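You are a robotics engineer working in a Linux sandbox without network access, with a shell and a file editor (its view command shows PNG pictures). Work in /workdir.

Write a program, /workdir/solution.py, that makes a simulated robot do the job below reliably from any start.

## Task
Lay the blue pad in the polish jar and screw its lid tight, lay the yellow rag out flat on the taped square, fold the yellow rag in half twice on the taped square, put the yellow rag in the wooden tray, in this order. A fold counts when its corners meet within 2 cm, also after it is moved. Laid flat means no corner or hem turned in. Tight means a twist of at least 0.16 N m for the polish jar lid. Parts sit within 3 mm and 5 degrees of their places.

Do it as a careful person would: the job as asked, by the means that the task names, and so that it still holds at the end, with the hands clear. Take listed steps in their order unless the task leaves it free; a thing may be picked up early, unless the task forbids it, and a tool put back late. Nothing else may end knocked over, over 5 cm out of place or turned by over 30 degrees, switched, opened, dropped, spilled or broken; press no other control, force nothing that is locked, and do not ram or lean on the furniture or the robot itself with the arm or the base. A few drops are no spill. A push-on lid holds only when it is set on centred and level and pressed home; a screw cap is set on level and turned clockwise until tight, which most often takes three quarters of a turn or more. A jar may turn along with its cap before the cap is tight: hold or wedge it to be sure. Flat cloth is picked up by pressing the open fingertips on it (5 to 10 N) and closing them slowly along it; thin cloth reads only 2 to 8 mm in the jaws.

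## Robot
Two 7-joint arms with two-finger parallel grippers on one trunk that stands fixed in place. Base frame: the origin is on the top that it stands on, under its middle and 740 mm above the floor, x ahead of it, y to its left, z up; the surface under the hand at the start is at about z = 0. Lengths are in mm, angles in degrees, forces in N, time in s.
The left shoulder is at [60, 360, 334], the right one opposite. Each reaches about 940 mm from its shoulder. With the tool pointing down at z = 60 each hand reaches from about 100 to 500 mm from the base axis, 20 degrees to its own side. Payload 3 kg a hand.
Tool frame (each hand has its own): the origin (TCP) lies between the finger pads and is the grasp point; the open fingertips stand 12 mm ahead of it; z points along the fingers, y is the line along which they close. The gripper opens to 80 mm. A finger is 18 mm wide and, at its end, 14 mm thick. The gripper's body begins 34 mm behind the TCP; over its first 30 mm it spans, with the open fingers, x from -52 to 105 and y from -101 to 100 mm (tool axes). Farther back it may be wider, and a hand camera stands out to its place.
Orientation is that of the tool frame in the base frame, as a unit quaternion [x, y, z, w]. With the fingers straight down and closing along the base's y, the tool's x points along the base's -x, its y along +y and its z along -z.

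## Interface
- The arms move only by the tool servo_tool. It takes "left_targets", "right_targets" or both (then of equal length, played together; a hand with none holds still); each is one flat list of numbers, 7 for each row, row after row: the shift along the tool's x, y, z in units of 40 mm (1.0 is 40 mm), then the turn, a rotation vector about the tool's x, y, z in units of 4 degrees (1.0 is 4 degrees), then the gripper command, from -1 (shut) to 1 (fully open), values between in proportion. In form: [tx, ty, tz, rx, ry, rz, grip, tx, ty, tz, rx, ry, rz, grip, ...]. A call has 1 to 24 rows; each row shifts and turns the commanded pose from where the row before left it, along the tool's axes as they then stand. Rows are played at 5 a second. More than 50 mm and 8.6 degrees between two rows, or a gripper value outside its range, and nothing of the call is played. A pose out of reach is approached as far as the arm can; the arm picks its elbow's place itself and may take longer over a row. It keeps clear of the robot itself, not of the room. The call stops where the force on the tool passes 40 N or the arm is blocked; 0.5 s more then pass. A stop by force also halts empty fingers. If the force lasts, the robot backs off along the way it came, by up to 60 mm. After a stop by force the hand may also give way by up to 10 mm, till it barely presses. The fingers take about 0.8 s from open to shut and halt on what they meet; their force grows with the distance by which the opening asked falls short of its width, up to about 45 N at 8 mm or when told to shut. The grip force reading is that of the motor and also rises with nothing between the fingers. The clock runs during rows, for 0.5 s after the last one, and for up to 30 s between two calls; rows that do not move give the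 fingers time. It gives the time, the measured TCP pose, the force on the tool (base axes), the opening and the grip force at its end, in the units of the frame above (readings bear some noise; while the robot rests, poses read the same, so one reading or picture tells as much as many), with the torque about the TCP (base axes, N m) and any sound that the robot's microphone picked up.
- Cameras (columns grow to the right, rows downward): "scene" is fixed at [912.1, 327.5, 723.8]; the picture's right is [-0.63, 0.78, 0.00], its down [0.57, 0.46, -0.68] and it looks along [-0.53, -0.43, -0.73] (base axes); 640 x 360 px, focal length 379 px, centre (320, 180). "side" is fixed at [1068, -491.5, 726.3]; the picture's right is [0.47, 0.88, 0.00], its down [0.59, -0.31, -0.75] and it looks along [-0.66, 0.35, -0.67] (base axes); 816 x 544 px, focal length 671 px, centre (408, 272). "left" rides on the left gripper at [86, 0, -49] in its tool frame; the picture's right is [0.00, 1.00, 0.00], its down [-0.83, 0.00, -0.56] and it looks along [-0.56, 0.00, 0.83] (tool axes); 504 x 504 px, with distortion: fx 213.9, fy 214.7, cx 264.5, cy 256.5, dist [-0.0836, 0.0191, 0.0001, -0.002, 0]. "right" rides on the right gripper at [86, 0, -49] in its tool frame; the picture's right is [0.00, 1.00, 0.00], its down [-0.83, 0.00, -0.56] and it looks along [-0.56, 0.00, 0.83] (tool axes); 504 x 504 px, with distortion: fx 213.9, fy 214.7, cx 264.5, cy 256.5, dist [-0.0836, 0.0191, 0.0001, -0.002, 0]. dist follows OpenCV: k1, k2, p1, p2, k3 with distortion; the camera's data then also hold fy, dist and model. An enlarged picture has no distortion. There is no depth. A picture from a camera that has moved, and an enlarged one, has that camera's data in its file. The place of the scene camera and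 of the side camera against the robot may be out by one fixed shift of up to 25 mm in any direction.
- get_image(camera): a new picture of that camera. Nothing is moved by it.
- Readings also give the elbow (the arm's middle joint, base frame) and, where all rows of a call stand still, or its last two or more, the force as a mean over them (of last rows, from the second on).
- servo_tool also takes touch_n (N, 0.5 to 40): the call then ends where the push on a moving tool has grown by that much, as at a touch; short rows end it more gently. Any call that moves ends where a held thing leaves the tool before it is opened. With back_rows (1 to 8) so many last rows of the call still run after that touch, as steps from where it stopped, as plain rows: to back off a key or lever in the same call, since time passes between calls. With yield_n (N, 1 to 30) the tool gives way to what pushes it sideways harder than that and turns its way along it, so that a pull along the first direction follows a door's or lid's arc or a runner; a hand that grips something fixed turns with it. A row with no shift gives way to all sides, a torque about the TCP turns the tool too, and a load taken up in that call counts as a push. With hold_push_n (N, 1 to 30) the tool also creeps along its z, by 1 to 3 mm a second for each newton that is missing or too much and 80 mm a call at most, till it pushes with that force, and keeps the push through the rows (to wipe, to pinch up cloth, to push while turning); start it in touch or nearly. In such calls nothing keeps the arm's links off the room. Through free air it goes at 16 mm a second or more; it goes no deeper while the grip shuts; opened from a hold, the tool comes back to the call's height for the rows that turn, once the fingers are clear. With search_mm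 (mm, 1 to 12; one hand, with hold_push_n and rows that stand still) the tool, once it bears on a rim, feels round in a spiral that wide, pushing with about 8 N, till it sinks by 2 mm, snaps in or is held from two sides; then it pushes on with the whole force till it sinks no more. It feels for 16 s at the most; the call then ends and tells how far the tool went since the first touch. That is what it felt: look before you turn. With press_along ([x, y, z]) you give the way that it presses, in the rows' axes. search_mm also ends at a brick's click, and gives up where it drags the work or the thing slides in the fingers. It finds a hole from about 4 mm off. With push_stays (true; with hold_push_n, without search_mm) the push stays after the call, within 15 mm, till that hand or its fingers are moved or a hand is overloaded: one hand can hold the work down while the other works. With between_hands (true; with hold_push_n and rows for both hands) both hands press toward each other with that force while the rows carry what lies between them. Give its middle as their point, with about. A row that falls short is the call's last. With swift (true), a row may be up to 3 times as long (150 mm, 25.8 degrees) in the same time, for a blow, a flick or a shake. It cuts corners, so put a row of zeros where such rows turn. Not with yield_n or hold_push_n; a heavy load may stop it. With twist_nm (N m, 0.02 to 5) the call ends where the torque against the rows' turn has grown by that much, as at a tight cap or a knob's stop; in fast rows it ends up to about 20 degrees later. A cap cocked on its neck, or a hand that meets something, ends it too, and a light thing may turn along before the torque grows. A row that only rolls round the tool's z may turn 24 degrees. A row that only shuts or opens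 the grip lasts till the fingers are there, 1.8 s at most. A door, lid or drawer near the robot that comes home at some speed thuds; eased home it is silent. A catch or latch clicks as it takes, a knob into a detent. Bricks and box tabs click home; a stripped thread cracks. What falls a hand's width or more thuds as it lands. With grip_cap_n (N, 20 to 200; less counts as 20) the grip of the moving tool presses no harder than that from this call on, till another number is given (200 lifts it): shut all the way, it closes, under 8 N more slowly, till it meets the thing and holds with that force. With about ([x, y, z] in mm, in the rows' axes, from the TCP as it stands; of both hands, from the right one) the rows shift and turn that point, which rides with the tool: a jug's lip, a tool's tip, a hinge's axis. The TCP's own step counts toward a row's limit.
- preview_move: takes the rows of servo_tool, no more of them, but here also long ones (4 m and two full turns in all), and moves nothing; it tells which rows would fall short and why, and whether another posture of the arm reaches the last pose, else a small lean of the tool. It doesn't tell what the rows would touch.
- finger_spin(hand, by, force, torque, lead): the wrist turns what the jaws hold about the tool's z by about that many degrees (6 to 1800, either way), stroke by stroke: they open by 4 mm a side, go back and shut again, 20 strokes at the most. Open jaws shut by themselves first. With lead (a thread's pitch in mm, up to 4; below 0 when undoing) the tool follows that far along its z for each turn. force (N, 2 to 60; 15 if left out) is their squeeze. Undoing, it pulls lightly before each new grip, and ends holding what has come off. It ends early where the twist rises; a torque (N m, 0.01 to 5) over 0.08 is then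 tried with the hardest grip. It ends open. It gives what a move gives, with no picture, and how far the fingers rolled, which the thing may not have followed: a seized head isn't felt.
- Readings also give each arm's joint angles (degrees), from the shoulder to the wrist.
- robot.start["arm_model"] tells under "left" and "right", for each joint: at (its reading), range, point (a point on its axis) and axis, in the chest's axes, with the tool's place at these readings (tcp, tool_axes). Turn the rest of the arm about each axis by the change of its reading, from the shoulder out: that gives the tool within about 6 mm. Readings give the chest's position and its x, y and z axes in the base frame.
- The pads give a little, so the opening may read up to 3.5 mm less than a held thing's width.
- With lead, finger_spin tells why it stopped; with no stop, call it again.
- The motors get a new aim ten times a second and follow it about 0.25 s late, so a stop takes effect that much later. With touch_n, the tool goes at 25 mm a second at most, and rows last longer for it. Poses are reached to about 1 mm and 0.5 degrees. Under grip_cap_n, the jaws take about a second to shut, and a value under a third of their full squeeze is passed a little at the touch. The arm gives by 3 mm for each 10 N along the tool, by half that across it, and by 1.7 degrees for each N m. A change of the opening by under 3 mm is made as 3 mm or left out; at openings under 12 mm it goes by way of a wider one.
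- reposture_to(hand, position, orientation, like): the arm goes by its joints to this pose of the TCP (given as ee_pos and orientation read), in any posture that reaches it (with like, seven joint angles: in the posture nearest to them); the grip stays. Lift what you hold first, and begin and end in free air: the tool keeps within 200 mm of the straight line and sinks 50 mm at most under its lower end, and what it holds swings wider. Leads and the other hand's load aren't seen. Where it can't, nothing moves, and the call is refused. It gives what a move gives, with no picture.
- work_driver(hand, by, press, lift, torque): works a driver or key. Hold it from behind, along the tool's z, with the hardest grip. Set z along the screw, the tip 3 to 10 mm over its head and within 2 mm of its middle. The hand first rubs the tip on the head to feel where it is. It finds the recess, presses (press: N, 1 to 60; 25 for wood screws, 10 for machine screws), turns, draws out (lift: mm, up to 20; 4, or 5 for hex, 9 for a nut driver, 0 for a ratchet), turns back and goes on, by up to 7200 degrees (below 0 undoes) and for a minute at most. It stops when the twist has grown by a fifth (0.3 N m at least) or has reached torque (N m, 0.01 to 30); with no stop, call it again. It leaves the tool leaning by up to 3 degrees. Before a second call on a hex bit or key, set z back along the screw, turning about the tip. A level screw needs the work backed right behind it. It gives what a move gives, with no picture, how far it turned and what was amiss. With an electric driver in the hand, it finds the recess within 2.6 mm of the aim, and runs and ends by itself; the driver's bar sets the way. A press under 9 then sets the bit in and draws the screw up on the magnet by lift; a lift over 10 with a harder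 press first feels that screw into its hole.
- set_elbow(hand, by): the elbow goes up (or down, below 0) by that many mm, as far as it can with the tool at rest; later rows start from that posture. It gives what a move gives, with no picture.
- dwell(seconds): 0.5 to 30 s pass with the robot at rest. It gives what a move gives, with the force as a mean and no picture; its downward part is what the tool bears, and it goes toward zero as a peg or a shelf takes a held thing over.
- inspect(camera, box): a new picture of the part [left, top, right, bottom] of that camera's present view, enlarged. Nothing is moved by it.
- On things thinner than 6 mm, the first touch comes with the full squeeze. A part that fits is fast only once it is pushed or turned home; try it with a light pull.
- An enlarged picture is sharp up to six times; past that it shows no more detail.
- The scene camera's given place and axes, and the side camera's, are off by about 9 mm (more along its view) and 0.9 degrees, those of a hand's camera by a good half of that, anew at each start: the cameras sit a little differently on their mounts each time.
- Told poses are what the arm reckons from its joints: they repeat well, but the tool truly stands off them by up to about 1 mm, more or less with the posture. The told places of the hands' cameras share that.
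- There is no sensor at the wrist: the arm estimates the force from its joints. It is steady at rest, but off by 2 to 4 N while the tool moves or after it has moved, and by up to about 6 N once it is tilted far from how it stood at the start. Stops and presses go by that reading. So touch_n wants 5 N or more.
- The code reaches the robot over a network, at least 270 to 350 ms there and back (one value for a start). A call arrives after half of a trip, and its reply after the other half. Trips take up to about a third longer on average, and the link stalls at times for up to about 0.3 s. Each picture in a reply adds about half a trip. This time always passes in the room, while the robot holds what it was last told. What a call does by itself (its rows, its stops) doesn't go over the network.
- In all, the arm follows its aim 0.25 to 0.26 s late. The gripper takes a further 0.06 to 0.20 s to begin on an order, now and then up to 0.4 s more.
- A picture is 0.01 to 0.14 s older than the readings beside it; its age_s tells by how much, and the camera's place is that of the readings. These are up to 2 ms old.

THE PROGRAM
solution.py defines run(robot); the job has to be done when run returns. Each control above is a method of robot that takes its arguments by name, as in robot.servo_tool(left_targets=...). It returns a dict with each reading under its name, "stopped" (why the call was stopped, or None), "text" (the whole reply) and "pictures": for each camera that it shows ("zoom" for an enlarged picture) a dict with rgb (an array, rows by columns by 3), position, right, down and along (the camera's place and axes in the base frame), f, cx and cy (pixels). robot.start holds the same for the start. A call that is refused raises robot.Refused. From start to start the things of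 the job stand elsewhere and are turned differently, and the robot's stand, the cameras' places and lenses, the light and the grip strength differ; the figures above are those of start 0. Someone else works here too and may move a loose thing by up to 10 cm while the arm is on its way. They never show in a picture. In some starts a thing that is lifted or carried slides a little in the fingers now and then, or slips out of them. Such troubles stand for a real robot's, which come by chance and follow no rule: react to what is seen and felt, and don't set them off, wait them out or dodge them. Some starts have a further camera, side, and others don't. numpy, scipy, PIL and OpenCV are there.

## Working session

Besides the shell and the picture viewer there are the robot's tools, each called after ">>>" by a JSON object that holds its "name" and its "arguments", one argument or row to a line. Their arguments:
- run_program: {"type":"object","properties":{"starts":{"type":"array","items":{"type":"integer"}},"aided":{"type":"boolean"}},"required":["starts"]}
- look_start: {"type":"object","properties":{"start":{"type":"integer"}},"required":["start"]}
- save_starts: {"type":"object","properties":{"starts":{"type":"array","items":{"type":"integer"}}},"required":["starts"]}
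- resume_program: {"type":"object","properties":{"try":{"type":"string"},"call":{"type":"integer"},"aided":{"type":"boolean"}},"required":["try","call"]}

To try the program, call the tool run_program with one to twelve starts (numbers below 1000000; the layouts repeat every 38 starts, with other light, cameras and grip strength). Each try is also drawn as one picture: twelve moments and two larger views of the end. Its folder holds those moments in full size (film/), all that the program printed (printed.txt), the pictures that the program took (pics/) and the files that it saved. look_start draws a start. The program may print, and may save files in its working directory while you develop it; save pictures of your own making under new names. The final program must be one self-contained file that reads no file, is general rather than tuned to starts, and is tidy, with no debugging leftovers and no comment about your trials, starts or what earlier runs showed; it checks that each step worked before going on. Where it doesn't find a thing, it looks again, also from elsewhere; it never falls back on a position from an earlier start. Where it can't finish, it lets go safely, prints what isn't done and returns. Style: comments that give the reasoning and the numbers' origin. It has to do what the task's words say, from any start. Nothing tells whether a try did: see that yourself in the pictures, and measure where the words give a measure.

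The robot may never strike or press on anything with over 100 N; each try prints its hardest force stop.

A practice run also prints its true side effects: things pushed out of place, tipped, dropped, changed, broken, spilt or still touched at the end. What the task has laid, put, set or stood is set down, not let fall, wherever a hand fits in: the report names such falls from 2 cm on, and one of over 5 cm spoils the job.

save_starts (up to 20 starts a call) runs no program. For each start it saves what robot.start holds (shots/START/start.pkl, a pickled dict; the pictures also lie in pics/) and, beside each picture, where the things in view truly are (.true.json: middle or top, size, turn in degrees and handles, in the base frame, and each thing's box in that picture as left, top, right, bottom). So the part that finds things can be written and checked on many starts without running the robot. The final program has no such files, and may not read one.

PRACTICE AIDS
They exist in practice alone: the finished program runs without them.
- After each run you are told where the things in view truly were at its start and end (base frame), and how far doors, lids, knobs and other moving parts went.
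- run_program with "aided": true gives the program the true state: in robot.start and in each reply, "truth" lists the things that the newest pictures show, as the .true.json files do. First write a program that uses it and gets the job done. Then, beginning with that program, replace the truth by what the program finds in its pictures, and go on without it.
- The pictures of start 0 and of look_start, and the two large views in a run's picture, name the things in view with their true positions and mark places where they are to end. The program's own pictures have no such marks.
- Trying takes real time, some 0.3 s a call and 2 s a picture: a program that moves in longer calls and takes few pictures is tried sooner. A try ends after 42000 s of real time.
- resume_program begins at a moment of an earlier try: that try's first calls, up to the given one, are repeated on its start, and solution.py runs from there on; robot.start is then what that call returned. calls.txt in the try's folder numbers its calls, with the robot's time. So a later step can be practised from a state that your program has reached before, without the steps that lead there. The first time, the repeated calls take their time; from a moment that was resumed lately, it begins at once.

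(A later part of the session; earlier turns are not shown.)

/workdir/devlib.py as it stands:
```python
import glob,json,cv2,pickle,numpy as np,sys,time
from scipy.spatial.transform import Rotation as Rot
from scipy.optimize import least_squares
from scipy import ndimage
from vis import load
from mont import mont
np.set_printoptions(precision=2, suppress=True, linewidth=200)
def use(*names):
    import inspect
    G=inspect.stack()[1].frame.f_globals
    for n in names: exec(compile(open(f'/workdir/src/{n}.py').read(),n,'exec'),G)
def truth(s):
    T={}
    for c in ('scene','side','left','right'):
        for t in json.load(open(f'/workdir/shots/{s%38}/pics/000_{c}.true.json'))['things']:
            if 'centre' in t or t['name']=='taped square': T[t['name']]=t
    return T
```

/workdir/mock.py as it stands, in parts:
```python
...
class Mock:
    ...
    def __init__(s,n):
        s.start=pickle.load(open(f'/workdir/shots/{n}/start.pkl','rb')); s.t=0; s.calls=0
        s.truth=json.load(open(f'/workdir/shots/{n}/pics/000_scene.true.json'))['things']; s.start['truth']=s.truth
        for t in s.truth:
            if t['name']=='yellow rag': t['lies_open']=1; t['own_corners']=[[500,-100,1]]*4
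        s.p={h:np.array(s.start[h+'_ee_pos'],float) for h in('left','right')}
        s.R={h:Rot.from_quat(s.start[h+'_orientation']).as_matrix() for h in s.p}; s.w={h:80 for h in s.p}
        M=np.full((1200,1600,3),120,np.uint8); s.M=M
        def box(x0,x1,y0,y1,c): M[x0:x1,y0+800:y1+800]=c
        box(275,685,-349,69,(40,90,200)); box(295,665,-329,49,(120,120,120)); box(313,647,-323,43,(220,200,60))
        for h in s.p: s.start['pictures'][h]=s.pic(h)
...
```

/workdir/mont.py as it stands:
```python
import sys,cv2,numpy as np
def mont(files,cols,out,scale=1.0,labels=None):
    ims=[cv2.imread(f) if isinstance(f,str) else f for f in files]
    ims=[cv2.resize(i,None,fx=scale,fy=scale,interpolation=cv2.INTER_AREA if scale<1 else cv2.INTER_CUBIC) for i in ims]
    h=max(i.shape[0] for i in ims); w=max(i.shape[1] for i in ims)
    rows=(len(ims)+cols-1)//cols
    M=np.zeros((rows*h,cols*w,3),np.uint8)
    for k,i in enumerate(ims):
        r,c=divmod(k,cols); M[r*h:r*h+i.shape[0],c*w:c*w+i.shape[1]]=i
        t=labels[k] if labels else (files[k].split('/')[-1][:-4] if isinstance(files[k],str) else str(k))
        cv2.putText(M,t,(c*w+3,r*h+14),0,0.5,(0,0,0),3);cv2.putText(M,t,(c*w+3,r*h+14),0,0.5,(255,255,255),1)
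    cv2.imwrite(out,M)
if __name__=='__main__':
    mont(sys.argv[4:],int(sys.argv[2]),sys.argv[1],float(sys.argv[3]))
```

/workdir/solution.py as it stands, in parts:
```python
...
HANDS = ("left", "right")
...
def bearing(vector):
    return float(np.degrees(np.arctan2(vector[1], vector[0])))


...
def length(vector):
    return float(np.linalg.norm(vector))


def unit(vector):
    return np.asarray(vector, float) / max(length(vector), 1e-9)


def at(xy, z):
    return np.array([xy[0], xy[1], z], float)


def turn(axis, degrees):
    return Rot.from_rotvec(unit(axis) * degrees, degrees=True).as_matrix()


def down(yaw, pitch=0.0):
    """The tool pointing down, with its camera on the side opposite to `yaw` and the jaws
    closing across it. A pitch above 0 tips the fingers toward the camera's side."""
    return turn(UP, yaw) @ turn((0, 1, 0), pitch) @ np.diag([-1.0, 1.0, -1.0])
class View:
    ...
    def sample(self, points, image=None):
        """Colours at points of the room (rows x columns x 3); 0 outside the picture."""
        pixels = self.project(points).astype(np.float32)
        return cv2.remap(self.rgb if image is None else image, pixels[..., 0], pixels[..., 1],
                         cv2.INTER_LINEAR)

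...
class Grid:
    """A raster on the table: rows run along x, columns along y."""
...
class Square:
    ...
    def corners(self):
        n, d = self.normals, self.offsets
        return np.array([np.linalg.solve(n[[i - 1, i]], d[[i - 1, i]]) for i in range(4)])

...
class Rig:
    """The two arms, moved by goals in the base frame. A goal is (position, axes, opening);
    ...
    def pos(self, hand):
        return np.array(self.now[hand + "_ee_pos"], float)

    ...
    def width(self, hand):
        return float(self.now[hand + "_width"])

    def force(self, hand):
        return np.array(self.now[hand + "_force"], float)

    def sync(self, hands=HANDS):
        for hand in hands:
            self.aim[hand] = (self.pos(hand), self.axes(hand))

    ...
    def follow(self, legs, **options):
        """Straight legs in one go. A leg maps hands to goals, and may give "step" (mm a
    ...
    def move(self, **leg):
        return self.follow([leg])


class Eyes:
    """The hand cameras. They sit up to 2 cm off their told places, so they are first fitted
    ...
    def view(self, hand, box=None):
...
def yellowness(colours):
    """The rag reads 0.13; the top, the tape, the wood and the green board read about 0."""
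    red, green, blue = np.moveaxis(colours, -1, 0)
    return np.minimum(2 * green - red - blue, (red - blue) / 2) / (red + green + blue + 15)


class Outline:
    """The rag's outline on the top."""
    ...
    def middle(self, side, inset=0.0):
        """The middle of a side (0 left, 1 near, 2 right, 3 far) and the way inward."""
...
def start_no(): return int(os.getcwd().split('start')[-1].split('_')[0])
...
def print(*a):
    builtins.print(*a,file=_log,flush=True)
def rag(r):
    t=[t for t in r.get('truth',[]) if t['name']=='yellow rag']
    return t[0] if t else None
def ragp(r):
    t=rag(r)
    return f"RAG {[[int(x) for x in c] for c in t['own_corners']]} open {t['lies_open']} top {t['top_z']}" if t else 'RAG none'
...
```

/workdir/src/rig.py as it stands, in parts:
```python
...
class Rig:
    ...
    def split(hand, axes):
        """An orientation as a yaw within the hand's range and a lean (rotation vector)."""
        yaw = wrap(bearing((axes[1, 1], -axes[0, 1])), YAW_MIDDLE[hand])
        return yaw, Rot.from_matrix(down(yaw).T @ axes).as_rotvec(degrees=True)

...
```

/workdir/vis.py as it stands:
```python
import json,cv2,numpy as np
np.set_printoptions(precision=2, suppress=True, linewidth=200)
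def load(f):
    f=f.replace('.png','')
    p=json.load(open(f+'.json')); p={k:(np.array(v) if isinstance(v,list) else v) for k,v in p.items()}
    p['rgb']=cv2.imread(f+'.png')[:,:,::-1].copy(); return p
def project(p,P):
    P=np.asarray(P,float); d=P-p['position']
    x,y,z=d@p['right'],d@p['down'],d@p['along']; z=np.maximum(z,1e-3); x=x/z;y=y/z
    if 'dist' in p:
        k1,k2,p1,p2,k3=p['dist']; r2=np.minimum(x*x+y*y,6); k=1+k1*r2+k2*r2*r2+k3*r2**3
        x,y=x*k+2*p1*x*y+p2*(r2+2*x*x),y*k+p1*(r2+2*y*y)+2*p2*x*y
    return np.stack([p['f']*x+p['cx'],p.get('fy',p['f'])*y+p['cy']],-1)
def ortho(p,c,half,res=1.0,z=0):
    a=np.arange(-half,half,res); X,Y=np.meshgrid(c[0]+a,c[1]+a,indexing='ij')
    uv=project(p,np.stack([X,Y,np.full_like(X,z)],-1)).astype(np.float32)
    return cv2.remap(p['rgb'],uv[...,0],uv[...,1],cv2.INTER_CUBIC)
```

View /tmp/a.png

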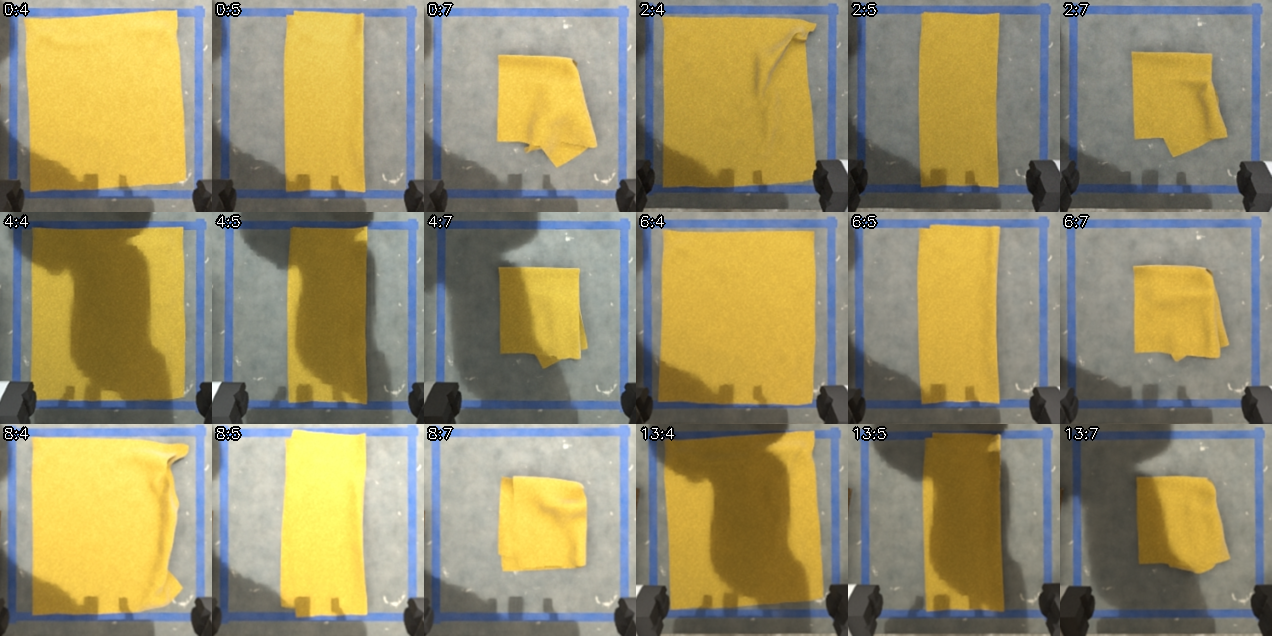

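```bash
cd /workdir && sed -n 4,12p runs/017_start3/log.txt | cut -c1-120; grep -l hold_push src/e*.py; cat > src/e10.py <<'E'
np.set_printoptions(precision=0, suppress=True, linewidth=200)
def show(g,tag,hs=HANDS):
    r=g.now; print(tag,int(r['time']),*[f"{h[0]} z{r[h+'_ee_pos'][2]} F{r[h+'_force'][2]} w{r[h+'_width']} g{r[h+'_finger_force']}" for h in hs],(r.get('stopped') or '')[11:50], 'SHORT' if 'out of reach' in r['text'] else '')
def pinch(g,goals,w,press):
    g.move(**{h:(at(xy,60),down(yaw),w) for h,(xy,yaw) in goals.items()})
    Z=lambda f:14.8-f/1.9
    leg=lambda z,w,**k:dict({h:(at(xy,z),None,w) for h,(xy,yaw) in goals.items()},**k)
    g.follow([leg(24,w,step=20),leg(17,w,step=4),leg(Z(press),w,step=1,rest=1)]); show(g,' down')
    for k in range(5):
        now=max(g.width(h) for h in goals); f=press
        if g.now['stopped'] and 'force' in g.now['stopped']: f=2
        legs=[leg(Z(f),now,step=1)] if g.now['stopped'] else []
        legs+=[leg(Z(f)+0.05*(-1)**i,x) for i,x in enumerate(np.arange(w-8,11,-8).tolist()+[0]) if x<now-3 or x==0]
        if g.follow(legs): break
        show(g,' STOP')
    show(g,' pinch')
def look(g,e,tag):
    c=e.square.centre
    g.move(right=(at(c+[15,0],340),down(0,30),80),left=(at(c+[-30,370],330),down(-45),80))
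    v=e.view('right'); t=rag(e.reply); o=Outline(v,Grid(c,260))
    print(tag,ragp(e.reply).replace(', ',','),spread(t) if tag!='FLAT' else ''); print('  seen',o.corners.astype(int).tolist(),int(o.area)); return o,t
def spread(t):
    C=np.array(t['own_corners']); return [round(float(np.linalg.norm(C[i]-C[j]))) for i,j in ((0,1),(2,3),(0,3),(1,2),(0,2),(1,3))]
def lay(g,base,way,total,L,var,zend):
    leg=lambda d,z,**k:dict({h:(at(p+way*(d-total),z),) for h,p in base.items()},**k)
    if var==0: pre=leg(0,L+10,step=30,rest=3); legs=[leg(84,L-34,step=48)]
    else: pre=leg(88,L+20,step=30,rest=3); legs=[leg(0,L+12,step=48),leg(35,L-21,step=49),leg(80,L-40,step=49)]
    g.follow([pre])
    g.follow(legs+[leg(total-25,zend+8,step=25),leg(total,zend,step=12)]); show(g,' lay')
def release(g,hands,w,shift=0):
    g.follow([dict({h:(None,None,w) for h in hands},rest=1),{h:(g.aim[h][0]+[0,0,70],) for h in hands}])
def flatten(g,e,zr=60,sep=280):
    c=np.array([334,-226.]); d=np.array([1,1])/2**.5
    g.move(left=(at([500,60],250),down(-90)),right=(at([400,-260],250),down(45)))
    pinch(g,{'right':(c+25*d,45),'left':(np.array([484,-48.]),-160)},60,3)
    both=lambda x,z,tilt=0,**kw: dict(right=(np.array([x,-140-sep/2,z]),turn((0,1,0),-tilt)@down(45)),left=(np.array([x,-140+sep/2,z]),turn((0,1,0),-tilt)@down(-45)),**kw)
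    g.follow([dict(right=(g.aim['right'][0]+[15,0,50],),left=(g.aim['left'][0]+[0,0,50],),step=25),dict(right=(at([600,-265],370),down(45)),left=(at([600,-15],370),down(-45)),step=35),both(600,370,step=10)])
    if not g.follow([both(750,370,25,step=30,rest=2),both(750,300,25,step=25,rest=1),both(640,290,step=25),both(360,zr+20,step=30),both(338,zr,step=10)]): raise Exception('lay')
    g.follow([dict(right=(None,None,60),left=(None,None,60),rest=3),dict(right=(g.aim['right'][0]+[40,0,60],),left=(g.aim['left'][0]+[0,0,60],))])
    return look(g,e,'FLAT')
def fold1(g,e,o,shift,var=2):
    n,_=o.middle(1,14); f,_=o.middle(3,14); u=unit(f-n); v=np.array([-u[1],u[0]]); a=bearing(u); n=n-shift*v; f=f-shift*v
    g.move(right=(at(f-[0,60],200),down(a+180)),left=(at(n+[0,100],200),down(a)))
    pinch(g,{'right':(f,a+180),'left':(n,a)},60,6)
    hf=np.linalg.norm(f-n)/2; m=np.array([480,-56.])
    g.follow([dict(right=(at(f,200),),left=(at(n,200),),step=25),dict(right=(at([480+hf,-140],200),down(180)),left=(at([480-hf,-140],200),down(0)),step=25)])
    lay(g,{'right':m+[hf,0],'left':m-[hf,0]},np.array([0,1.]),250,165,var,22)
    release(g,HANDS,40)
    g.move(right=(at([600,-300],250),down(90)),left=(at([400,100],250),down(-45)))
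    return look(g,e,'FOLD1')
def run(robot):
    try: main(robot)
    except Exception:
        import traceback; print(traceback.format_exc())
E
cat > src/m10.py <<'E'
VAR={'A':(0,0,9,8,60,10),'B':(0,0,22,14,60,10),'C':(0,0,22,14,60,3.2),'D':(0,15,5,6,60,6),'E':(0,20,18,10,60,6),'F':(1,3,-6,2.5,60,6),'G':(1,1.5,7,8,50,6),'H':(0,0,22,-10,60,3.2),'I':(0,0,22,8,80,3.2),'K':(2,0,25,3,60,8)}
def trial(g,e,name,p,inw,expo):
    mode,tilt,ins,press,w,st=VAR[name]; a=bearing(inw); al=np.array([-inw[1],inw[0],0])
    R=turn(al,-tilt)@down(a+(90 if mode==1 else 0)); 
    def tips(w): return np.array([[x,s*(w/2+y),14.3] for x in(-9,9) for s in(-1,1) for y in(0,10)])@R.T
    T=tips(w); low=T[T[:,2].argmin()]
    if mode==1: xy=p+inw*(ins+w/2)
    elif tilt: xy=p+inw*(ins-low[:2]@inw)
    else: xy=p+inw*ins
    Z=lambda w:-tips(w)[:,2].min()+0.5-max(press,0)/1.9
    z0=-low[2]; L=lambda z,w,**k:dict(right=(at(xy,z),R,w),**k)
    g.follow([L(60,w),L(z0+9,w,step=20),L(z0+2.5,w,step=4),L(Z(w),w,step=1,rest=1)]); F=g.force('right')[2]; z=g.pos('right')[2]; stops=int(bool(g.now['stopped']))
    opt=dict(hold_push_n=-press) if press<0 else {}
    if opt: g.follow([L(Z(w),w,rest=5)],**opt); F=g.force('right')[2]; z=g.pos('right')[2]
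    for k in range(4):
        now=g.width('right'); up=1 if g.now['stopped'] and 'force' in g.now['stopped'] else 0
        legs=[L(Z(now)+up,now,step=1)] if g.now['stopped'] else []
        legs+=[L(Z(x)+up+0.06*(-1)**i,x) for i,x in enumerate(np.arange(w-st,11,-st).tolist()+[0]) if x<now-2 or x==0]
        if g.follow(legs,**opt): break
        stops+=1
    if opt: g.follow([dict(right=(g.aim['right'][0]+[0,0,12],))]); g.sync(['right'])
    g.follow([L(52,0,step=12,rest=1)]); v=e.view('right'); t=rag(e.reply)
    pts=np.array([[at(p+inw*i,1)+al*j for j in(-6,0,6)] for i in(12,18,24)])
    print('T',name,'expo',round(expo),'F',F,'z',round(z-z0,1),'stops',stops,'w',g.width('right'),'yel',np.round(yellowness(v.sample(pts)).mean(1)*100),'top',t['top_z'],int(g.now['time']))
    g.follow([L(z0+3,0,step=15),L(z0+1.2,0,step=2),L(z0+1.2,w,rest=2),L(60,w)])
def main(robot):
    g=Rig(robot); s=start_no(); e=Eyes(g)
    k=[0,1,2,3,4,5,6,7,8,10,13,14].index(s)
    o,t=flatten(g,e)
    if not t or t['lies_open']<0.8: return
    o,t=fold1(g,e,o,[0,5,10][k%3])
    if max(spread(t)[:2])>50: return
    g.move(right=(at([480,-230],150),down(90)))
    names='ABCDEFGHI'
    for j,u in enumerate((0.5,0.2,0.8,0.35,0.65)):
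        C=np.array(t['own_corners'])[:,:2].astype(float); pT=C[3]+(C[0]-C[3])*u; pB=C[2]+(C[1]-C[2])*u
        d=unit(C[0]-C[3]); inw=np.array([-d[1],d[0]]); expo=(pT-pB)@inw
        q=o.points-pT; q=q[np.abs(q@d)<20]@inw; p=pT+inw*np.median(q[q<60])
        trial(g,e,names[((k//3)*5+j+(k%3)*3)%9],p,inw,expo)
        g.move(right=(at(e.square.centre+[0,-60],220),down(90,30),80)); o=Outline(e.view('right'),Grid(e.square.centre,260)); t=rag(e.reply)
    print('END',ragp(e.reply).replace(', ',','))
    C=np.array(t['own_corners'])[:,:2].astype(float)
    g.move(right=(at([600,-230],150),down(135)))
    trial(g,e,'K',o.corners[3],unit(inw-d),length(C[0]-C[1]))
E
cat > b.sh <<'E'
#!/bin/bash
# b.sh part... : dev build with the common parts
cd /workdir; F=""; for n in head geo view tape rig eyes ragsee dev "$@"; do F="$F src/$n.py"; done; cat $F > solution.py; python mock.py ${M:-0}; tail -${T:-3} /tmp/mock_start${M:-0}/log.txt | cut -c1-150
E
chmod +x b.sh; sed -i "s/t\['own_corners'\]=\[\[500,-100,1\]\]\*4/t['own_corners']=[[660,-200,1],[660,-195,1],[300,-195,1],[300,-200,1]]/" mock.py; ./b.sh e10 m10; M=4 T=8 ./b.sh e10 m10
python - <<'E'
from devlib import *
use('geo'); inw=np.array([0,1.]); al=np.array([-1,0,0.]); R=turn(al,-15)@down(90); T=np.array([[x,0,14.3] for x in(-9,9)])@R.T; print(T)
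E
```

```text
FLAT RAG [[668,-321,1],[665,12,1],[300,19,3],[300,-307,12]] open 0.97 top 12.0 
  seen [[661, 10], [301, 17], [299, -306], [661, -318]] 118654
 down 73 l z15.6 F1.0 w60.0 g0.1 r z15.4 F0.8 w60.0 g0.1  
 pinch 85 l z15.6 F0.9 w0.0 g22.6 r z15.3 F1.8 w3.0 g6.3  
  hang RAG [[723,-291,38],[658,-290,12],[504,-39,1],[425,-314,4]] open 0.42 top 177.0
 lay 96 l z23.4 F0.0 w0.0 g23.0 r z23.7 F-2.1 w3.0 g6.5  
FOLD1 RAG [[742,-163,1],[661,-197,2],[499,-36,1],[425,-314,4]] open 0.48 top 47.0 [88, 288, 351, 228, 274, 263]
  seen [[659, -33], [374, -186], [425, -311], [737, -161]] 57712
 down 115 l z14.1 F3.0 w60.0 g0.0 r z15.7 F9.5 w59.7 g0.1  
src/e1.py
src/e2.py
src/e6.py
mock ok 73 calls 147 s
T E expo -5 F 0.0 z -4.7 stops 0 w 3.0 yel [16. 16. 16.] top 62.0 130
END RAG [[660,-200,1],[660,-195,1],[300,-195,1],[300,-200,1]] open 1 top 62.0
T K expo 5 F 0.0 z -1.1 stops 0 w 3.0 yel [16. 16. 16.] top 62.0 144
mock ok 73 calls 149 s
  seen [[645, 41], [313, 41], [313, -322], [644, -322]] 121305
T I expo -5 F 0.0 z -3.7 stops 0 w 3.0 yel [16. 16. 16.] top 62.0 80
T A expo -5 F 0.0 z -3.7 stops 0 w 3.0 yel [16. 16. 16.] top 62.0 92
T B expo -5 F 0.0 z -6.9 stops 0 w 3.0 yel [16. 16. 16.] top 62.0 104
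T C expo -5 F 0.0 z -6.9 stops 0 w 3.0 yel [16. 16. 16.] top 62.0 119
T D expo -5 F 0.0 z -2.6 stops 0 w 3.0 yel [16. 16. 16.] top 62.0 132
END RAG [[660,-200,1],[660,-195,1],[300,-195,1],[300,-200,1]] open 1 top 62.0
T K expo 5 F 0.0 z -1.1 stops 0 w 3.0 yel [16. 16. 16.] top 62.0 146
[[  0.    12.39 -11.48]
 [ -0.    -4.99 -16.14]]
```

>>> {"name": "run_program", "arguments": {
  "starts": [0,1,2,3,4,5,6,7,8,10,13,14],
  "aided": true
}}

```text
start 0: the program ran to its end; ended at 224 s after 76 calls; force stops 5, the hardest at 40 N; side effects: none; picture: runs/018_start0/film.png
truly, at the start (base frame, mm): polish jar middle [467.0, 188.0, 38.0], turned 161.0 degrees; blue polish pad middle [542.0, 163.0, 20.0], turned 161.0 degrees; polish jar lid middle [649.0, 168.0, 16.0], turned 90.0 degrees; yellow rag middle [472.0, -135.0, 19.0], its own corners [[579.0, -167.0, 1.0], [546.0, -86.0, 1.0], [496.0, -42.0, 24.0], [334.0, -226.0, 2.0]], 29% lying open; taped square top [480.0, -140.0, 0.0], turned 90.0 degrees; wooden tray top [545.0, -499.0, 6.0], turned 83.0 degrees; polish board middle [542.0, 163.0, 6.0], turned 161.0 degrees; wooden tray middle [545.0, -499.0, 20.0], turned 83.0 degrees
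truly, at the end (base frame, mm): polish jar middle [467.0, 188.0, 38.0], turned 161.0 degrees; blue polish pad middle [542.0, 163.0, 20.0], turned 161.0 degrees; polish jar lid middle [649.0, 168.0, 16.0], turned 90.0 degrees; yellow rag middle [491.0, -149.0, 4.0], its own corners [[650.0, -241.0, 1.0], [678.0, -221.0, 1.0], [307.0, -222.0, 1.0], [334.0, -241.0, 5.0]], 50% lying open; taped square top [480.0, -140.0, 0.0], turned 90.0 degrees; wooden tray top [545.0, -499.0, 6.0], turned 83.0 degrees; wooden tray middle [545.0, -499.0, 20.0], turned 83.0 degrees; polish board middle [542.0, 163.0, 6.0], turned 161.0 degrees

start 1: the program ran to its end; ended at 221 s after 76 calls; force stops 1, the hardest at 40 N; side effects: none; picture: runs/018_start1/film.png
truly, at the start (base frame, mm): polish jar middle [427.0, 193.0, 38.0], turned 164.0 degrees; blue polish pad middle [635.0, 179.0, 15.0], turned 50.0 degrees; polish jar lid middle [605.0, 108.0, 15.0], turned 114.0 degrees; yellow rag middle [472.0, -135.0, 19.0], its own corners [[579.0, -167.0, 1.0], [546.0, -86.0, 1.0], [496.0, -42.0, 24.0], [334.0, -226.0, 2.0]], 29% lying open; taped square top [480.0, -140.0, 0.0], turned 90.0 degrees; wooden tray top [479.0, -508.0, 6.0], turned 102.0 degrees; polish board middle [504.0, 171.0, 6.0], turned 164.0 degrees; wooden tray middle [479.0, -508.0, 20.0], turned 102.0 degrees
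truly, at the end (base frame, mm): polish jar middle [427.0, 193.0, 38.0], turned 164.0 degrees; blue polish pad middle [635.0, 179.0, 15.0], turned 50.0 degrees; polish jar lid middle [605.0, 108.0, 15.0], turned 114.0 degrees; yellow rag middle [480.0, -165.0, 4.0], its own corners [[640.0, -248.0, 10.0], [667.0, -222.0, 1.0], [300.0, -246.0, 1.0], [327.0, -268.0, 3.0]], 48% lying open; taped square top [480.0, -140.0, 0.0], turned 90.0 degrees; wooden tray top [479.0, -508.0, 6.0], turned 102.0 degrees; wooden tray middle [479.0, -508.0, 20.0], turned 102.0 degrees; polish board middle [504.0, 171.0, 6.0], turned 164.0 degrees

start 2: the program ran to its end; ended at 215 s after 79 calls; force stops 5, the hardest at 40 N; side effects: none; picture: runs/018_start2/film.png
truly, at the start (base frame, mm): polish jar middle [461.0, 175.0, 38.0], turned 174.0 degrees; blue polish pad middle [541.0, 166.0, 20.0], turned 174.0 degrees; polish jar lid middle [622.0, 178.0, 19.0], turned -51.0 degrees; yellow rag middle [472.0, -135.0, 19.0], its own corners [[579.0, -167.0, 1.0], [546.0, -86.0, 1.0], [496.0, -42.0, 24.0], [334.0, -226.0, 2.0]], 29% lying open; taped square top [480.0, -140.0, 0.0], turned 90.0 degrees; wooden tray top [473.0, -491.0, 6.0], turned 90.0 degrees; polish board middle [541.0, 166.0, 6.0], turned 174.0 degrees; wooden tray middle [473.0, -491.0, 20.0], turned 90.0 degrees
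truly, at the end (base frame, mm): polish jar middle [461.0, 175.0, 38.0], turned 174.0 degrees; blue polish pad middle [541.0, 166.0, 20.0], turned 174.0 degrees; polish jar lid middle [622.0, 178.0, 19.0], turned -51.0 degrees; yellow rag middle [499.0, -183.0, 7.0], its own corners [[644.0, -266.0, 15.0], [582.0, -257.0, 1.0], [332.0, -265.0, 1.0], [367.0, -268.0, 5.0]], 43% lying open; taped square top [480.0, -140.0, 0.0], turned 90.0 degrees; wooden tray top [473.0, -491.0, 6.0], turned 90.0 degrees; wooden tray middle [473.0, -491.0, 20.0], turned 90.0 degrees; polish board middle [541.0, 166.0, 6.0], turned 174.0 degrees

start 3: the program ran to its end; ended at 223 s after 82 calls; force stops 10, the hardest at 40 N; side effects: none; picture: runs/018_start3/film.png
truly, at the start (base frame, mm): polish jar middle [451.0, 167.0, 38.0], turned 174.0 degrees; blue polish pad middle [530.0, 159.0, 20.0], turned 174.0 degrees; polish jar lid middle [632.0, 188.0, 16.0], turned -35.0 degrees; yellow rag middle [472.0, -135.0, 19.0], its own corners [[579.0, -167.0, 1.0], [546.0, -86.0, 1.0], [496.0, -42.0, 24.0], [334.0, -226.0, 2.0]], 29% lying open; taped square top [480.0, -140.0, 0.0], turned 90.0 degrees; wooden tray top [524.0, -503.0, 6.0], turned 92.0 degrees; polish board middle [530.0, 159.0, 6.0], turned 174.0 degrees; wooden tray middle [524.0, -503.0, 20.0], turned 92.0 degrees
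truly, at the end (base frame, mm): polish jar middle [451.0, 167.0, 38.0], turned 174.0 degrees; blue polish pad middle [530.0, 159.0, 20.0], turned 174.0 degrees; polish jar lid middle [632.0, 188.0, 16.0], turned -35.0 degrees; yellow rag middle [484.0, -164.0, 4.0], its own corners [[652.0, -255.0, 3.0], [668.0, -211.0, 1.0], [305.0, -239.0, 1.0], [338.0, -286.0, 4.0]], 52% lying open; taped square top [480.0, -140.0, 0.0], turned 90.0 degrees; wooden tray top [524.0, -503.0, 6.0], turned 92.0 degrees; wooden tray middle [524.0, -503.0, 20.0], turned 92.0 degrees; polish board middle [530.0, 159.0, 6.0], turned 174.0 degrees

start 4: the program ran to its end; ended at 207 s after 80 calls; force stops 10, the hardest at 40 N; side effects: none; picture: runs/018_start4/film.png
truly, at the start (base frame, mm): polish jar middle [424.0, 187.0, 38.0], turned 173.0 degrees; blue polish pad middle [504.0, 177.0, 20.0], turned 173.0 degrees; polish jar lid middle [605.0, 199.0, 17.0], turned -16.0 degrees; yellow rag middle [472.0, -135.0, 19.0], its own corners [[579.0, -167.0, 1.0], [546.0, -86.0, 1.0], [496.0, -42.0, 24.0], [334.0, -226.0, 2.0]], 29% lying open; taped square top [480.0, -140.0, 0.0], turned 90.0 degrees; wooden tray top [534.0, -507.0, 6.0], turned 85.0 degrees; polish board middle [504.0, 177.0, 6.0], turned 173.0 degrees; wooden tray middle [534.0, -507.0, 20.0], turned 85.0 degrees
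truly, at the end (base frame, mm): polish jar middle [424.0, 187.0, 38.0], turned 173.0 degrees; blue polish pad middle [504.0, 177.0, 20.0], turned 173.0 degrees; polish jar lid middle [605.0, 199.0, 17.0], turned -16.0 degrees; yellow rag middle [495.0, -141.0, 3.0], its own corners [[647.0, -218.0, 25.0], [666.0, -221.0, 1.0], [321.0, -221.0, 1.0], [322.0, -226.0, 4.0]], 48% lying open; taped square top [480.0, -140.0, 0.0], turned 90.0 degrees; wooden tray top [534.0, -507.0, 6.0], turned 85.0 degrees; wooden tray middle [534.0, -507.0, 20.0], turned 85.0 degrees; polish board middle [504.0, 177.0, 6.0], turned 173.0 degrees

start 5: the program ran to its end; ended at 91 s after 31 calls; force stops 0; side effects: none; picture: runs/018_start5/film.png
truly, at the start (base frame, mm): polish jar middle [460.0, 180.0, 38.0], turned 164.0 degrees; blue polish pad middle [537.0, 157.0, 20.0], turned 164.0 degrees; polish jar lid middle [650.0, 158.0, 15.0], turned -65.0 degrees; yellow rag middle [472.0, -135.0, 19.0], its own corners [[579.0, -167.0, 1.0], [546.0, -86.0, 1.0], [496.0, -42.0, 24.0], [334.0, -226.0, 2.0]], 29% lying open; taped square top [480.0, -140.0, 0.0], turned 90.0 degrees; wooden tray top [474.0, -490.0, 6.0], turned 93.0 degrees; polish board middle [537.0, 157.0, 6.0], turned 164.0 degrees; wooden tray middle [474.0, -490.0, 20.0], turned 93.0 degrees
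truly, at the end (base frame, mm): polish jar middle [460.0, 180.0, 38.0], turned 164.0 degrees; blue polish pad middle [537.0, 157.0, 20.0], turned 164.0 degrees; polish jar lid middle [650.0, 158.0, 15.0], turned -65.0 degrees; yellow rag middle [475.0, -122.0, 3.0], its own corners [[653.0, -207.0, 3.0], [660.0, -199.0, 1.0], [287.0, -197.0, 1.0], [287.0, -142.0, 1.0]], 49% lying open; taped square top [480.0, -140.0, 0.0], turned 90.0 degrees; wooden tray top [474.0, -490.0, 6.0], turned 93.0 degrees; polish board middle [537.0, 157.0, 6.0], turned 164.0 degrees

start 6: the program ran to its end; ended at 220 s after 76 calls; force stops 7, the hardest at 47 N; side effects: none; picture: runs/018_start6/film.png
truly, at the start (base frame, mm): polish jar middle [465.0, 148.0, 38.0], turned -163.0 degrees; blue polish pad middle [541.0, 171.0, 20.0], turned -163.0 degrees; polish jar lid middle [646.0, 196.0, 19.0], turned 62.0 degrees; yellow rag middle [472.0, -135.0, 19.0], its own corners [[579.0, -167.0, 1.0], [546.0, -86.0, 1.0], [496.0, -42.0, 24.0], [334.0, -226.0, 2.0]], 29% lying open; taped square top [480.0, -140.0, 0.0], turned 90.0 degrees; wooden tray top [526.0, -499.0, 6.0], turned 98.0 degrees; polish board middle [541.0, 171.0, 6.0], turned -163.0 degrees; wooden tray middle [526.0, -499.0, 20.0], turned 98.0 degrees
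truly, at the end (base frame, mm): polish jar middle [465.0, 148.0, 38.0], turned -163.0 degrees; blue polish pad middle [541.0, 171.0, 20.0], turned -163.0 degrees; polish jar lid middle [646.0, 196.0, 19.0], turned 62.0 degrees; yellow rag middle [485.0, -170.0, 6.0], its own corners [[627.0, -264.0, 1.0], [650.0, -254.0, 6.0], [322.0, -246.0, 1.0], [345.0, -256.0, 1.0]], 46% lying open; taped square top [480.0, -140.0, 0.0], turned 90.0 degrees; wooden tray top [526.0, -499.0, 6.0], turned 98.0 degrees; wooden tray middle [526.0, -499.0, 20.0], turned 98.0 degrees; polish board middle [541.0, 171.0, 6.0], turned -163.0 degrees

start 7: the program ran to its end; ended at 227 s after 78 calls; force stops 2, the hardest at 40 N; side effects: none; picture: runs/018_start7/film.png
truly, at the start (base frame, mm): polish jar middle [433.0, 179.0, 38.0], turned 180.0 degrees; blue polish pad middle [513.0, 178.0, 20.0], turned 180.0 degrees; polish jar lid middle [633.0, 178.0, 18.0], turned -163.0 degrees; yellow rag middle [472.0, -135.0, 19.0], its own corners [[579.0, -167.0, 1.0], [546.0, -86.0, 1.0], [496.0, -42.0, 24.0], [334.0, -226.0, 2.0]], 29% lying open; taped square top [480.0, -140.0, 0.0], turned 90.0 degrees; wooden tray top [570.0, -493.0, 6.0], turned 87.0 degrees; polish board middle [513.0, 178.0, 6.0], turned 180.0 degrees; wooden tray middle [570.0, -493.0, 20.0], turned 87.0 degrees
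truly, at the end (base frame, mm): polish jar middle [433.0, 179.0, 38.0], turned 180.0 degrees; blue polish pad middle [513.0, 178.0, 20.0], turned 180.0 degrees; polish jar lid middle [633.0, 178.0, 18.0], turned -163.0 degrees; yellow rag middle [481.0, -175.0, 5.0], its own corners [[621.0, -272.0, 17.0], [618.0, -279.0, 1.0], [334.0, -265.0, 1.0], [354.0, -267.0, 5.0]], 45% lying open; taped square top [480.0, -140.0, 0.0], turned 90.0 degrees; wooden tray top [570.0, -493.0, 6.0], turned 87.0 degrees; wooden tray middle [570.0, -493.0, 20.0], turned 87.0 degrees; polish board middle [513.0, 178.0, 6.0], turned 180.0 degrees

start 8: the program ran to its end; ended at 207 s after 81 calls; force stops 10, the hardest at 42 N; side effects: none; picture: runs/018_start8/film.png
truly, at the start (base frame, mm): polish jar middle [427.0, 191.0, 38.0], turned 173.0 degrees; blue polish pad middle [506.0, 181.0, 20.0], turned 173.0 degrees; polish jar lid middle [618.0, 124.0, 14.0], turned 142.0 degrees; yellow rag middle [472.0, -135.0, 19.0], its own corners [[579.0, -167.0, 1.0], [546.0, -86.0, 1.0], [496.0, -42.0, 24.0], [334.0, -226.0, 2.0]], 29% lying open; taped square top [480.0, -140.0, 0.0], turned 90.0 degrees; wooden tray top [561.0, -490.0, 6.0], turned 86.0 degrees; polish board middle [506.0, 181.0, 6.0], turned 173.0 degrees; wooden tray middle [561.0, -490.0, 20.0], turned 86.0 degrees
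truly, at the end (base frame, mm): polish jar middle [427.0, 191.0, 38.0], turned 173.0 degrees; blue polish pad middle [506.0, 181.0, 20.0], turned 173.0 degrees; polish jar lid middle [618.0, 124.0, 14.0], turned 142.0 degrees; yellow rag middle [489.0, -144.0, 4.0], its own corners [[668.0, -213.0, 19.0], [656.0, -233.0, 1.0], [301.0, -224.0, 1.0], [328.0, -236.0, 4.0]], 50% lying open; taped square top [480.0, -140.0, 0.0], turned 90.0 degrees; wooden tray top [561.0, -490.0, 6.0], turned 86.0 degrees; wooden tray middle [561.0, -490.0, 20.0], turned 86.0 degrees; polish board middle [506.0, 181.0, 6.0], turned 173.0 degrees

start 10: the program ran to its end; ended at 207 s after 79 calls; force stops 5, the hardest at 40 N; side effects: none; picture: runs/018_start10/film.png
truly, at the start (base frame, mm): polish jar middle [503.0, 168.0, 38.0], turned -175.0 degrees; blue polish pad middle [583.0, 175.0, 20.0], turned -175.0 degrees; polish jar lid middle [662.0, 182.0, 19.0], turned -175.0 degrees; yellow rag middle [472.0, -135.0, 19.0], its own corners [[579.0, -167.0, 1.0], [546.0, -86.0, 1.0], [496.0, -42.0, 24.0], [334.0, -226.0, 2.0]], 29% lying open; taped square top [480.0, -140.0, 0.0], turned 90.0 degrees; wooden tray top [567.0, -492.0, 6.0], turned 91.0 degrees; polish board middle [583.0, 175.0, 6.0], turned -175.0 degrees; wooden tray middle [567.0, -492.0, 20.0], turned 91.0 degrees
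truly, at the end (base frame, mm): polish jar middle [503.0, 168.0, 38.0], turned -175.0 degrees; blue polish pad middle [583.0, 175.0, 20.0], turned -175.0 degrees; polish jar lid middle [662.0, 182.0, 19.0], turned -175.0 degrees; yellow rag middle [526.0, -162.0, 4.0], its own corners [[698.0, -233.0, 1.0], [691.0, -224.0, 1.0], [343.0, -245.0, 1.0], [387.0, -278.0, 1.0]], 49% lying open; taped square top [480.0, -140.0, 0.0], turned 90.0 degrees; wooden tray top [567.0, -492.0, 6.0], turned 91.0 degrees; wooden tray middle [567.0, -492.0, 20.0], turned 91.0 degrees; polish board middle [583.0, 175.0, 6.0], turned -175.0 degrees

start 13: the program ran to its end; ended at 205 s after 76 calls; force stops 5, the hardest at 42 N; side effects: none; picture: runs/018_start13/film.png
truly, at the start (base frame, mm): polish jar middle [629.0, 94.0, 33.0], turned 82.0 degrees; blue polish pad middle [534.0, 183.0, 20.0], turned 163.0 degrees; polish jar lid middle [662.0, 181.0, 14.0], turned -101.0 degrees; yellow rag middle [472.0, -135.0, 19.0], its own corners [[579.0, -167.0, 1.0], [546.0, -86.0, 1.0], [496.0, -42.0, 24.0], [334.0, -226.0, 2.0]], 29% lying open; taped square top [480.0, -140.0, 0.0], turned 90.0 degrees; wooden tray top [498.0, -505.0, 6.0], turned 80.0 degrees; polish board middle [534.0, 183.0, 6.0], turned 163.0 degrees; wooden tray middle [498.0, -505.0, 20.0], turned 80.0 degrees
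truly, at the end (base frame, mm): polish jar middle [629.0, 94.0, 33.0], turned 82.0 degrees; blue polish pad middle [534.0, 183.0, 20.0], turned 163.0 degrees; polish jar lid middle [662.0, 181.0, 14.0], turned -101.0 degrees; yellow rag middle [487.0, -154.0, 5.0], its own corners [[650.0, -238.0, 20.0], [641.0, -243.0, 1.0], [328.0, -245.0, 1.0], [341.0, -243.0, 4.0]], 46% lying open; taped square top [480.0, -140.0, 0.0], turned 90.0 degrees; wooden tray top [498.0, -505.0, 6.0], turned 80.0 degrees; wooden tray middle [498.0, -505.0, 20.0], turned 80.0 degrees; polish board middle [534.0, 183.0, 6.0], turned 163.0 degrees

start 14: the program ran to its end; ended at 210 s after 81 calls; force stops 10, the hardest at 43 N; side effects: none; picture: runs/018_start14/film.png
truly, at the start (base frame, mm): polish jar middle [446.0, 176.0, 38.0], turned 172.0 degrees; blue polish pad middle [526.0, 166.0, 20.0], turned 172.0 degrees; polish jar lid middle [610.0, 171.0, 19.0], turned 82.0 degrees; yellow rag middle [472.0, -135.0, 19.0], its own corners [[579.0, -167.0, 1.0], [546.0, -86.0, 1.0], [496.0, -42.0, 24.0], [334.0, -226.0, 2.0]], 29% lying open; taped square top [480.0, -140.0, 0.0], turned 90.0 degrees; wooden tray top [477.0, -493.0, 6.0], turned 93.0 degrees; polish board middle [526.0, 166.0, 6.0], turned 172.0 degrees; wooden tray middle [477.0, -493.0, 20.0], turned 93.0 degrees
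truly, at the end (base frame, mm): polish jar middle [446.0, 176.0, 38.0], turned 172.0 degrees; blue polish pad middle [526.0, 166.0, 20.0], turned 172.0 degrees; polish jar lid middle [610.0, 171.0, 19.0], turned 82.0 degrees; yellow rag middle [459.0, -154.0, 4.0], its own corners [[610.0, -251.0, 3.0], [594.0, -280.0, 1.0], [265.0, -210.0, 1.0], [278.0, -188.0, 8.0]], 51% lying open; taped square top [480.0, -140.0, 0.0], turned 90.0 degrees; wooden tray top [477.0, -493.0, 6.0], turned 93.0 degrees; wooden tray middle [477.0, -493.0, 20.0], turned 93.0 degrees; polish board middle [526.0, 166.0, 6.0], turned 172.0 degrees
```

```bash
cd /workdir; for s in 0 1 2 3 4 5 6 7 8 10 13 14; do grep "^FLAT" runs/018_start$s/log.txt | sed "s/FLAT RAG/$s/" | tr '\n' ' '; grep "^FOLD1" runs/018_start$s/log.txt | sed 's/FOLD1 RAG//; s/open.*top//'; done; for s in 0 1 2 3 4 6 7 8 10 13 14; do grep "^T " runs/018_start$s/log.txt | cut -c3- | sed "s/$/ s$s/; s/expo /e/; s/stops /st/; s/yel //; s/ top.* s/ s/"; done | sort -k1,1 -s
```

```text
0 [[667,-304,1],[642,28,1],[292,19,15],[292,-307,7]] open 0.95 top 18.0   [[669,-207,3],[662,-200,1],[287,-203,1],[293,-207,7]]  13.0 [10, 9, 376, 375, 382, 369]
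1 [[666,-308,1],[650,23,1],[314,17,19],[292,-300,7]] open 0.93 top 24.0   [[675,-193,3],[662,-204,1],[290,-203,1],[298,-207,6]]  14.0 [17, 10, 377, 372, 385, 364]
2 [[667,-311,1],[651,21,1],[288,15,1],[296,-312,4]] open 0.97 top 10.0   [[671,-188,2],[654,-219,1],[282,-203,1],[295,-195,7]]  17.0 [35, 16, 376, 372, 389, 360]
3 [[669,-306,1],[647,26,1],[286,15,5],[299,-312,7]] open 0.96 top 12.0   [[670,-206,2],[654,-200,1],[281,-189,1],[293,-208,4]]  20.0 [17, 23, 377, 373, 389, 361]
4 [[666,-318,1],[669,14,1],[299,15,1],[299,-310,7]] open 0.97 top 10.0   [[671,-207,2],[667,-198,1],[295,-201,1],[295,-207,4]]  14.0 [10, 7, 376, 372, 376, 372]
5 [[663,-299,1],[639,32,1],[287,14,6],[290,-305,4]] open 0.94 top 23.0   [[653,-207,3],[660,-199,1],[287,-197,1],[287,-142,1]]  28.0 [11, 55, 372, 373, 366, 377]
6 [[665,-320,1],[668,12,1],[295,18,6],[293,-307,3]] open 0.98 top 8.0   [[675,-200,2],[658,-211,1],[291,-199,1],[303,-207,3]]  17.0 [20, 15, 372, 367, 384, 355]
7 [[667,-312,1],[653,20,1],[290,14,1],[295,-312,4]] open 0.96 top 11.0   [[677,-189,1],[657,-221,1],[285,-202,1],[301,-207,4]]  17.0 [38, 17, 376, 372, 392, 356]
8 [[665,-308,1],[650,23,1],[286,13,13],[293,-309,4]] open 0.95 top 16.0   [[675,-187,1],[655,-218,1],[281,-201,1],[301,-207,6]]  17.0 [37, 21, 375, 374, 394, 354]
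10 [[666,-297,1],[610,19,1],[301,18,12],[295,-303,5]] open 0.88 top 28.0   [[681,-170,1],[655,-203,1],[283,-188,1],[306,-208,3]]  19.0 [42, 31, 377, 372, 398, 349]
13 [[666,-308,1],[650,23,1],[308,33,13],[289,-295,4]] open 0.95 top 21.0   [[669,-194,2],[661,-202,1],[287,-201,1],[292,-193,6]]  16.0 [11, 11, 377, 374, 382, 369]
14 [[668,-307,1],[649,26,1],[290,21,2],[297,-310,9]] open 0.97 top 12.0   [[662,-189,2],[648,-220,1],[276,-189,1],[289,-168,8]]  22.0 [34, 26, 374, 373, 386, 363]
A e-6 F 12.6 z 0.5 st0 w 2.6 [5. 8. 8.] s0
A e5 F 25.4 z 0.2 st0 w 3.1 [3. 4. 1.] s2
A e-34 F 13.2 z 0.7 st0 w 2.7 [6. 7. 7.] s3
A e-5 F 2.8 z 1.9 st5 w 0.0 [10.  8.  7.] s4
A e5 F 15.9 z 0.2 st0 w 1.9 [11. 11. 10.] s8
A e-24 F 9.6 z 0.5 st0 w 3.4 [1. 1. 3.] s10
A e8 F 8.6 z 0.3 st0 w 3.2 [1. 1. 2.] s13
B e-18 F 3.1 z 2.6 st5 w 0.0 [11. 11.  8.] s0
B e10 F 13.1 z -0.1 st0 w 4.7 [-0.  5.  2.] s2
B e-6 F 22.7 z 0.4 st0 w 2.4 [ 9. 10.  9.] s4
B e1 F 3.1 z 1.4 st1 w 2.8 [8. 8. 8.] s6
B e-7 F 1.1 z 1.2 st5 w 0.0 [12.  9.  9.] s8
B e-5 F 16.9 z 0.4 st0 w 2.8 [ 5.  9. 11.] s10
B e4 F 3.0 z 2.6 st5 w 0.0 [12. 12. 11.] s13
C e-25 F 23.8 z 0.3 st0 w 2.4 [ 4.  7. 11.] s0
C e-7 F 0.6 z 1.9 st5 w 0.0 [11. 10. 10.] s4
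C e-12 F 1.8 z 2.4 st5 w 0.0 [12. 11.  9.] s6
C e0 F 18.6 z 0.3 st0 w 11.5 [8. 7. 6.] s8
C e4 F 22.7 z 0.4 st0 w 3.4 [8. 7. 6.] s13
D e-18 F 18.0 z -0.0 st0 w 2.4 [7. 9. 9.] s0
D e3 F 5.9 z 0.5 st0 w 3.2 [9. 8. 8.] s1
D e-8 F 8.2 z 0.5 st1 w 3.7 [1. 4. 5.] s4
D e-6 F 10.6 z 0.2 st0 w 3.7 [ 9.  9. 10.] s6
D e3 F 30.9 z -0.5 st0 w 3.8 [1. 1. 1.] s13
D e27 F 7.0 z -0.3 st0 w 12.9 [ 1.  1. -0.] s14
E e-25 F 17.0 z 0.3 st0 w 4.2 [-1.  2.  0.] s0
E e-18 F 27.9 z 0.5 st0 w 4.0 [5. 7. 6.] s1
E e-17 F 4.1 z 0.7 st1 w 3.1 [1. 2. 1.] s6
E e13 F 21.3 z -0.1 st0 w 2.9 [8. 7. 8.] s7
E e3 F 20.7 z 0.2 st0 w 4.9 [2. 5. 4.] s13
E e25 F 0.8 z 0.3 st5 w 0.0 [7. 6. 6.] s14
F e-10 F 0.8 z -0.5 st0 w 2.8 [13. 12. 12.] s1
F e-13 F -1.5 z 0.3 st0 w 2.4 [ 4.  6. 10.] s3
F e-10 F 1.5 z -1.4 st0 w 6.5 [13. 13. 13.] s6
F e-2 F 0.3 z -1.4 st0 w 6.2 [13. 13. 13.] s7
F e28 F 0.3 z -1.0 st0 w 3.3 [11.  8.  5.] s14
G e-11 F 0.8 z 0.3 st1 w 2.4 [ 8. 10. 12.] s1
G e19 F 6.5 z -0.7 st0 w 3.1 [12. 12. 12.] s2
G e-29 F 0.4 z 0.8 st5 w 0.0 [10. 10. 10.] s3
G e15 F 6.1 z -0.7 st0 w 2.2 [10. 10. 10.] s7
G e4 F 6.4 z -1.0 st0 w 2.5 [ 7.  8. 12.] s10
G e27 F 0.1 z 0.1 st5 w 0.0 [ 9.  9. 10.] s14
H e-23 F 10.1 z 0.6 st0 w 2.8 [8. 7. 9.] s1
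H e8 F 0.4 z 1.1 st4 w 0.0 [11. 12. 11.] s2
H e-26 F 10.4 z 1.2 st1 w 3.0 [2. 5. 9.] s3
H e-3 F 2.7 z 1.2 st2 w 5.0 [2. 3. 6.] s7
H e11 F 10.2 z 0.5 st0 w 2.8 [11. 10.  9.] s8
H e-24 F 1.4 z 1.3 st4 w 2.5 [ 5. 12. 10.] s10
H e31 F 10.2 z -0.4 st0 w 2.6 [1. 4. 3.] s14
I e17 F 6.8 z 0.1 st0 w 6.6 [2. 3. 2.] s2
I e-38 F -0.4 z 1.1 st5 w 2.7 [2. 4. 3.] s3
I e-8 F 14.9 z 0.5 st0 w 7.5 [1. 3. 5.] s4
I e-2 F 11.5 z 0.9 st0 w 4.1 [2. 5. 8.] s7
I e-11 F 1.4 z 1.5 st5 w 0.0 [10.  9.  8.] s8
I e8 F 11.3 z 0.3 st0 w 13.0 [7. 8. 8.] s10
K e45 F 8.5 z 0.0 st0 w 3.2 [4. 5. 8.] s0
K e39 F 5.2 z 0.7 st0 w 3.2 [ 6.  8. 11.] s1
K e65 F 1.6 z 0.3 st0 w 3.5 [0. 0. 0.] s2
K e44 F 6.4 z 0.9 st0 w 3.3 [0. 0. 0.] s3
K e13 F 3.4 z 0.3 st0 w 3.7 [0. 0. 1.] s4
K e23 F 6.6 z 0.3 st0 w 4.0 [1. 1. 1.] s6
K e4 F 1.7 z 0.4 st0 w 3.6 [ 0.  7. 12.] s7
K e8 F 3.2 z 0.2 st0 w 2.8 [0. 3. 8.] s8
K e2 F 2.8 z 0.2 st0 w 4.0 [ -6. -12. -12.] s10
K e15 F 6.0 z 0.1 st0 w 4.1 [1. 1. 1.] s13
K e39 F 4.5 z 0.4 st0 w 2.6 [ 0. -0.  0.] s14
```

```bash
cd /workdir && python - <<'E'
import glob,cv2
from mont import mont
rows={}
for s in [0,1,2,3,4,6,7,8,10,13,14]:
    fs=sorted(glob.glob(f'runs/018_start{s}/pics/*_right.png'))[6:]
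    T=[l.split() for l in open(f'runs/018_start{s}/log.txt') if l.startswith('T ')]
    for t,f in zip(T,fs[::2]):
        if float(t[11])>0.5: rows.setdefault(t[1],[]).append((cv2.imread(f)[200:400,150:370],f'{t[1]} e{t[3]} w{t[11]} s{s}'))
L=[x for k in sorted(rows) for x in rows[k] if k not in 'F']
mont([x[0] for x in L],9,'/tmp/a.png',0.72,[x[1] for x in L])
E
```

```text
(no output)
```

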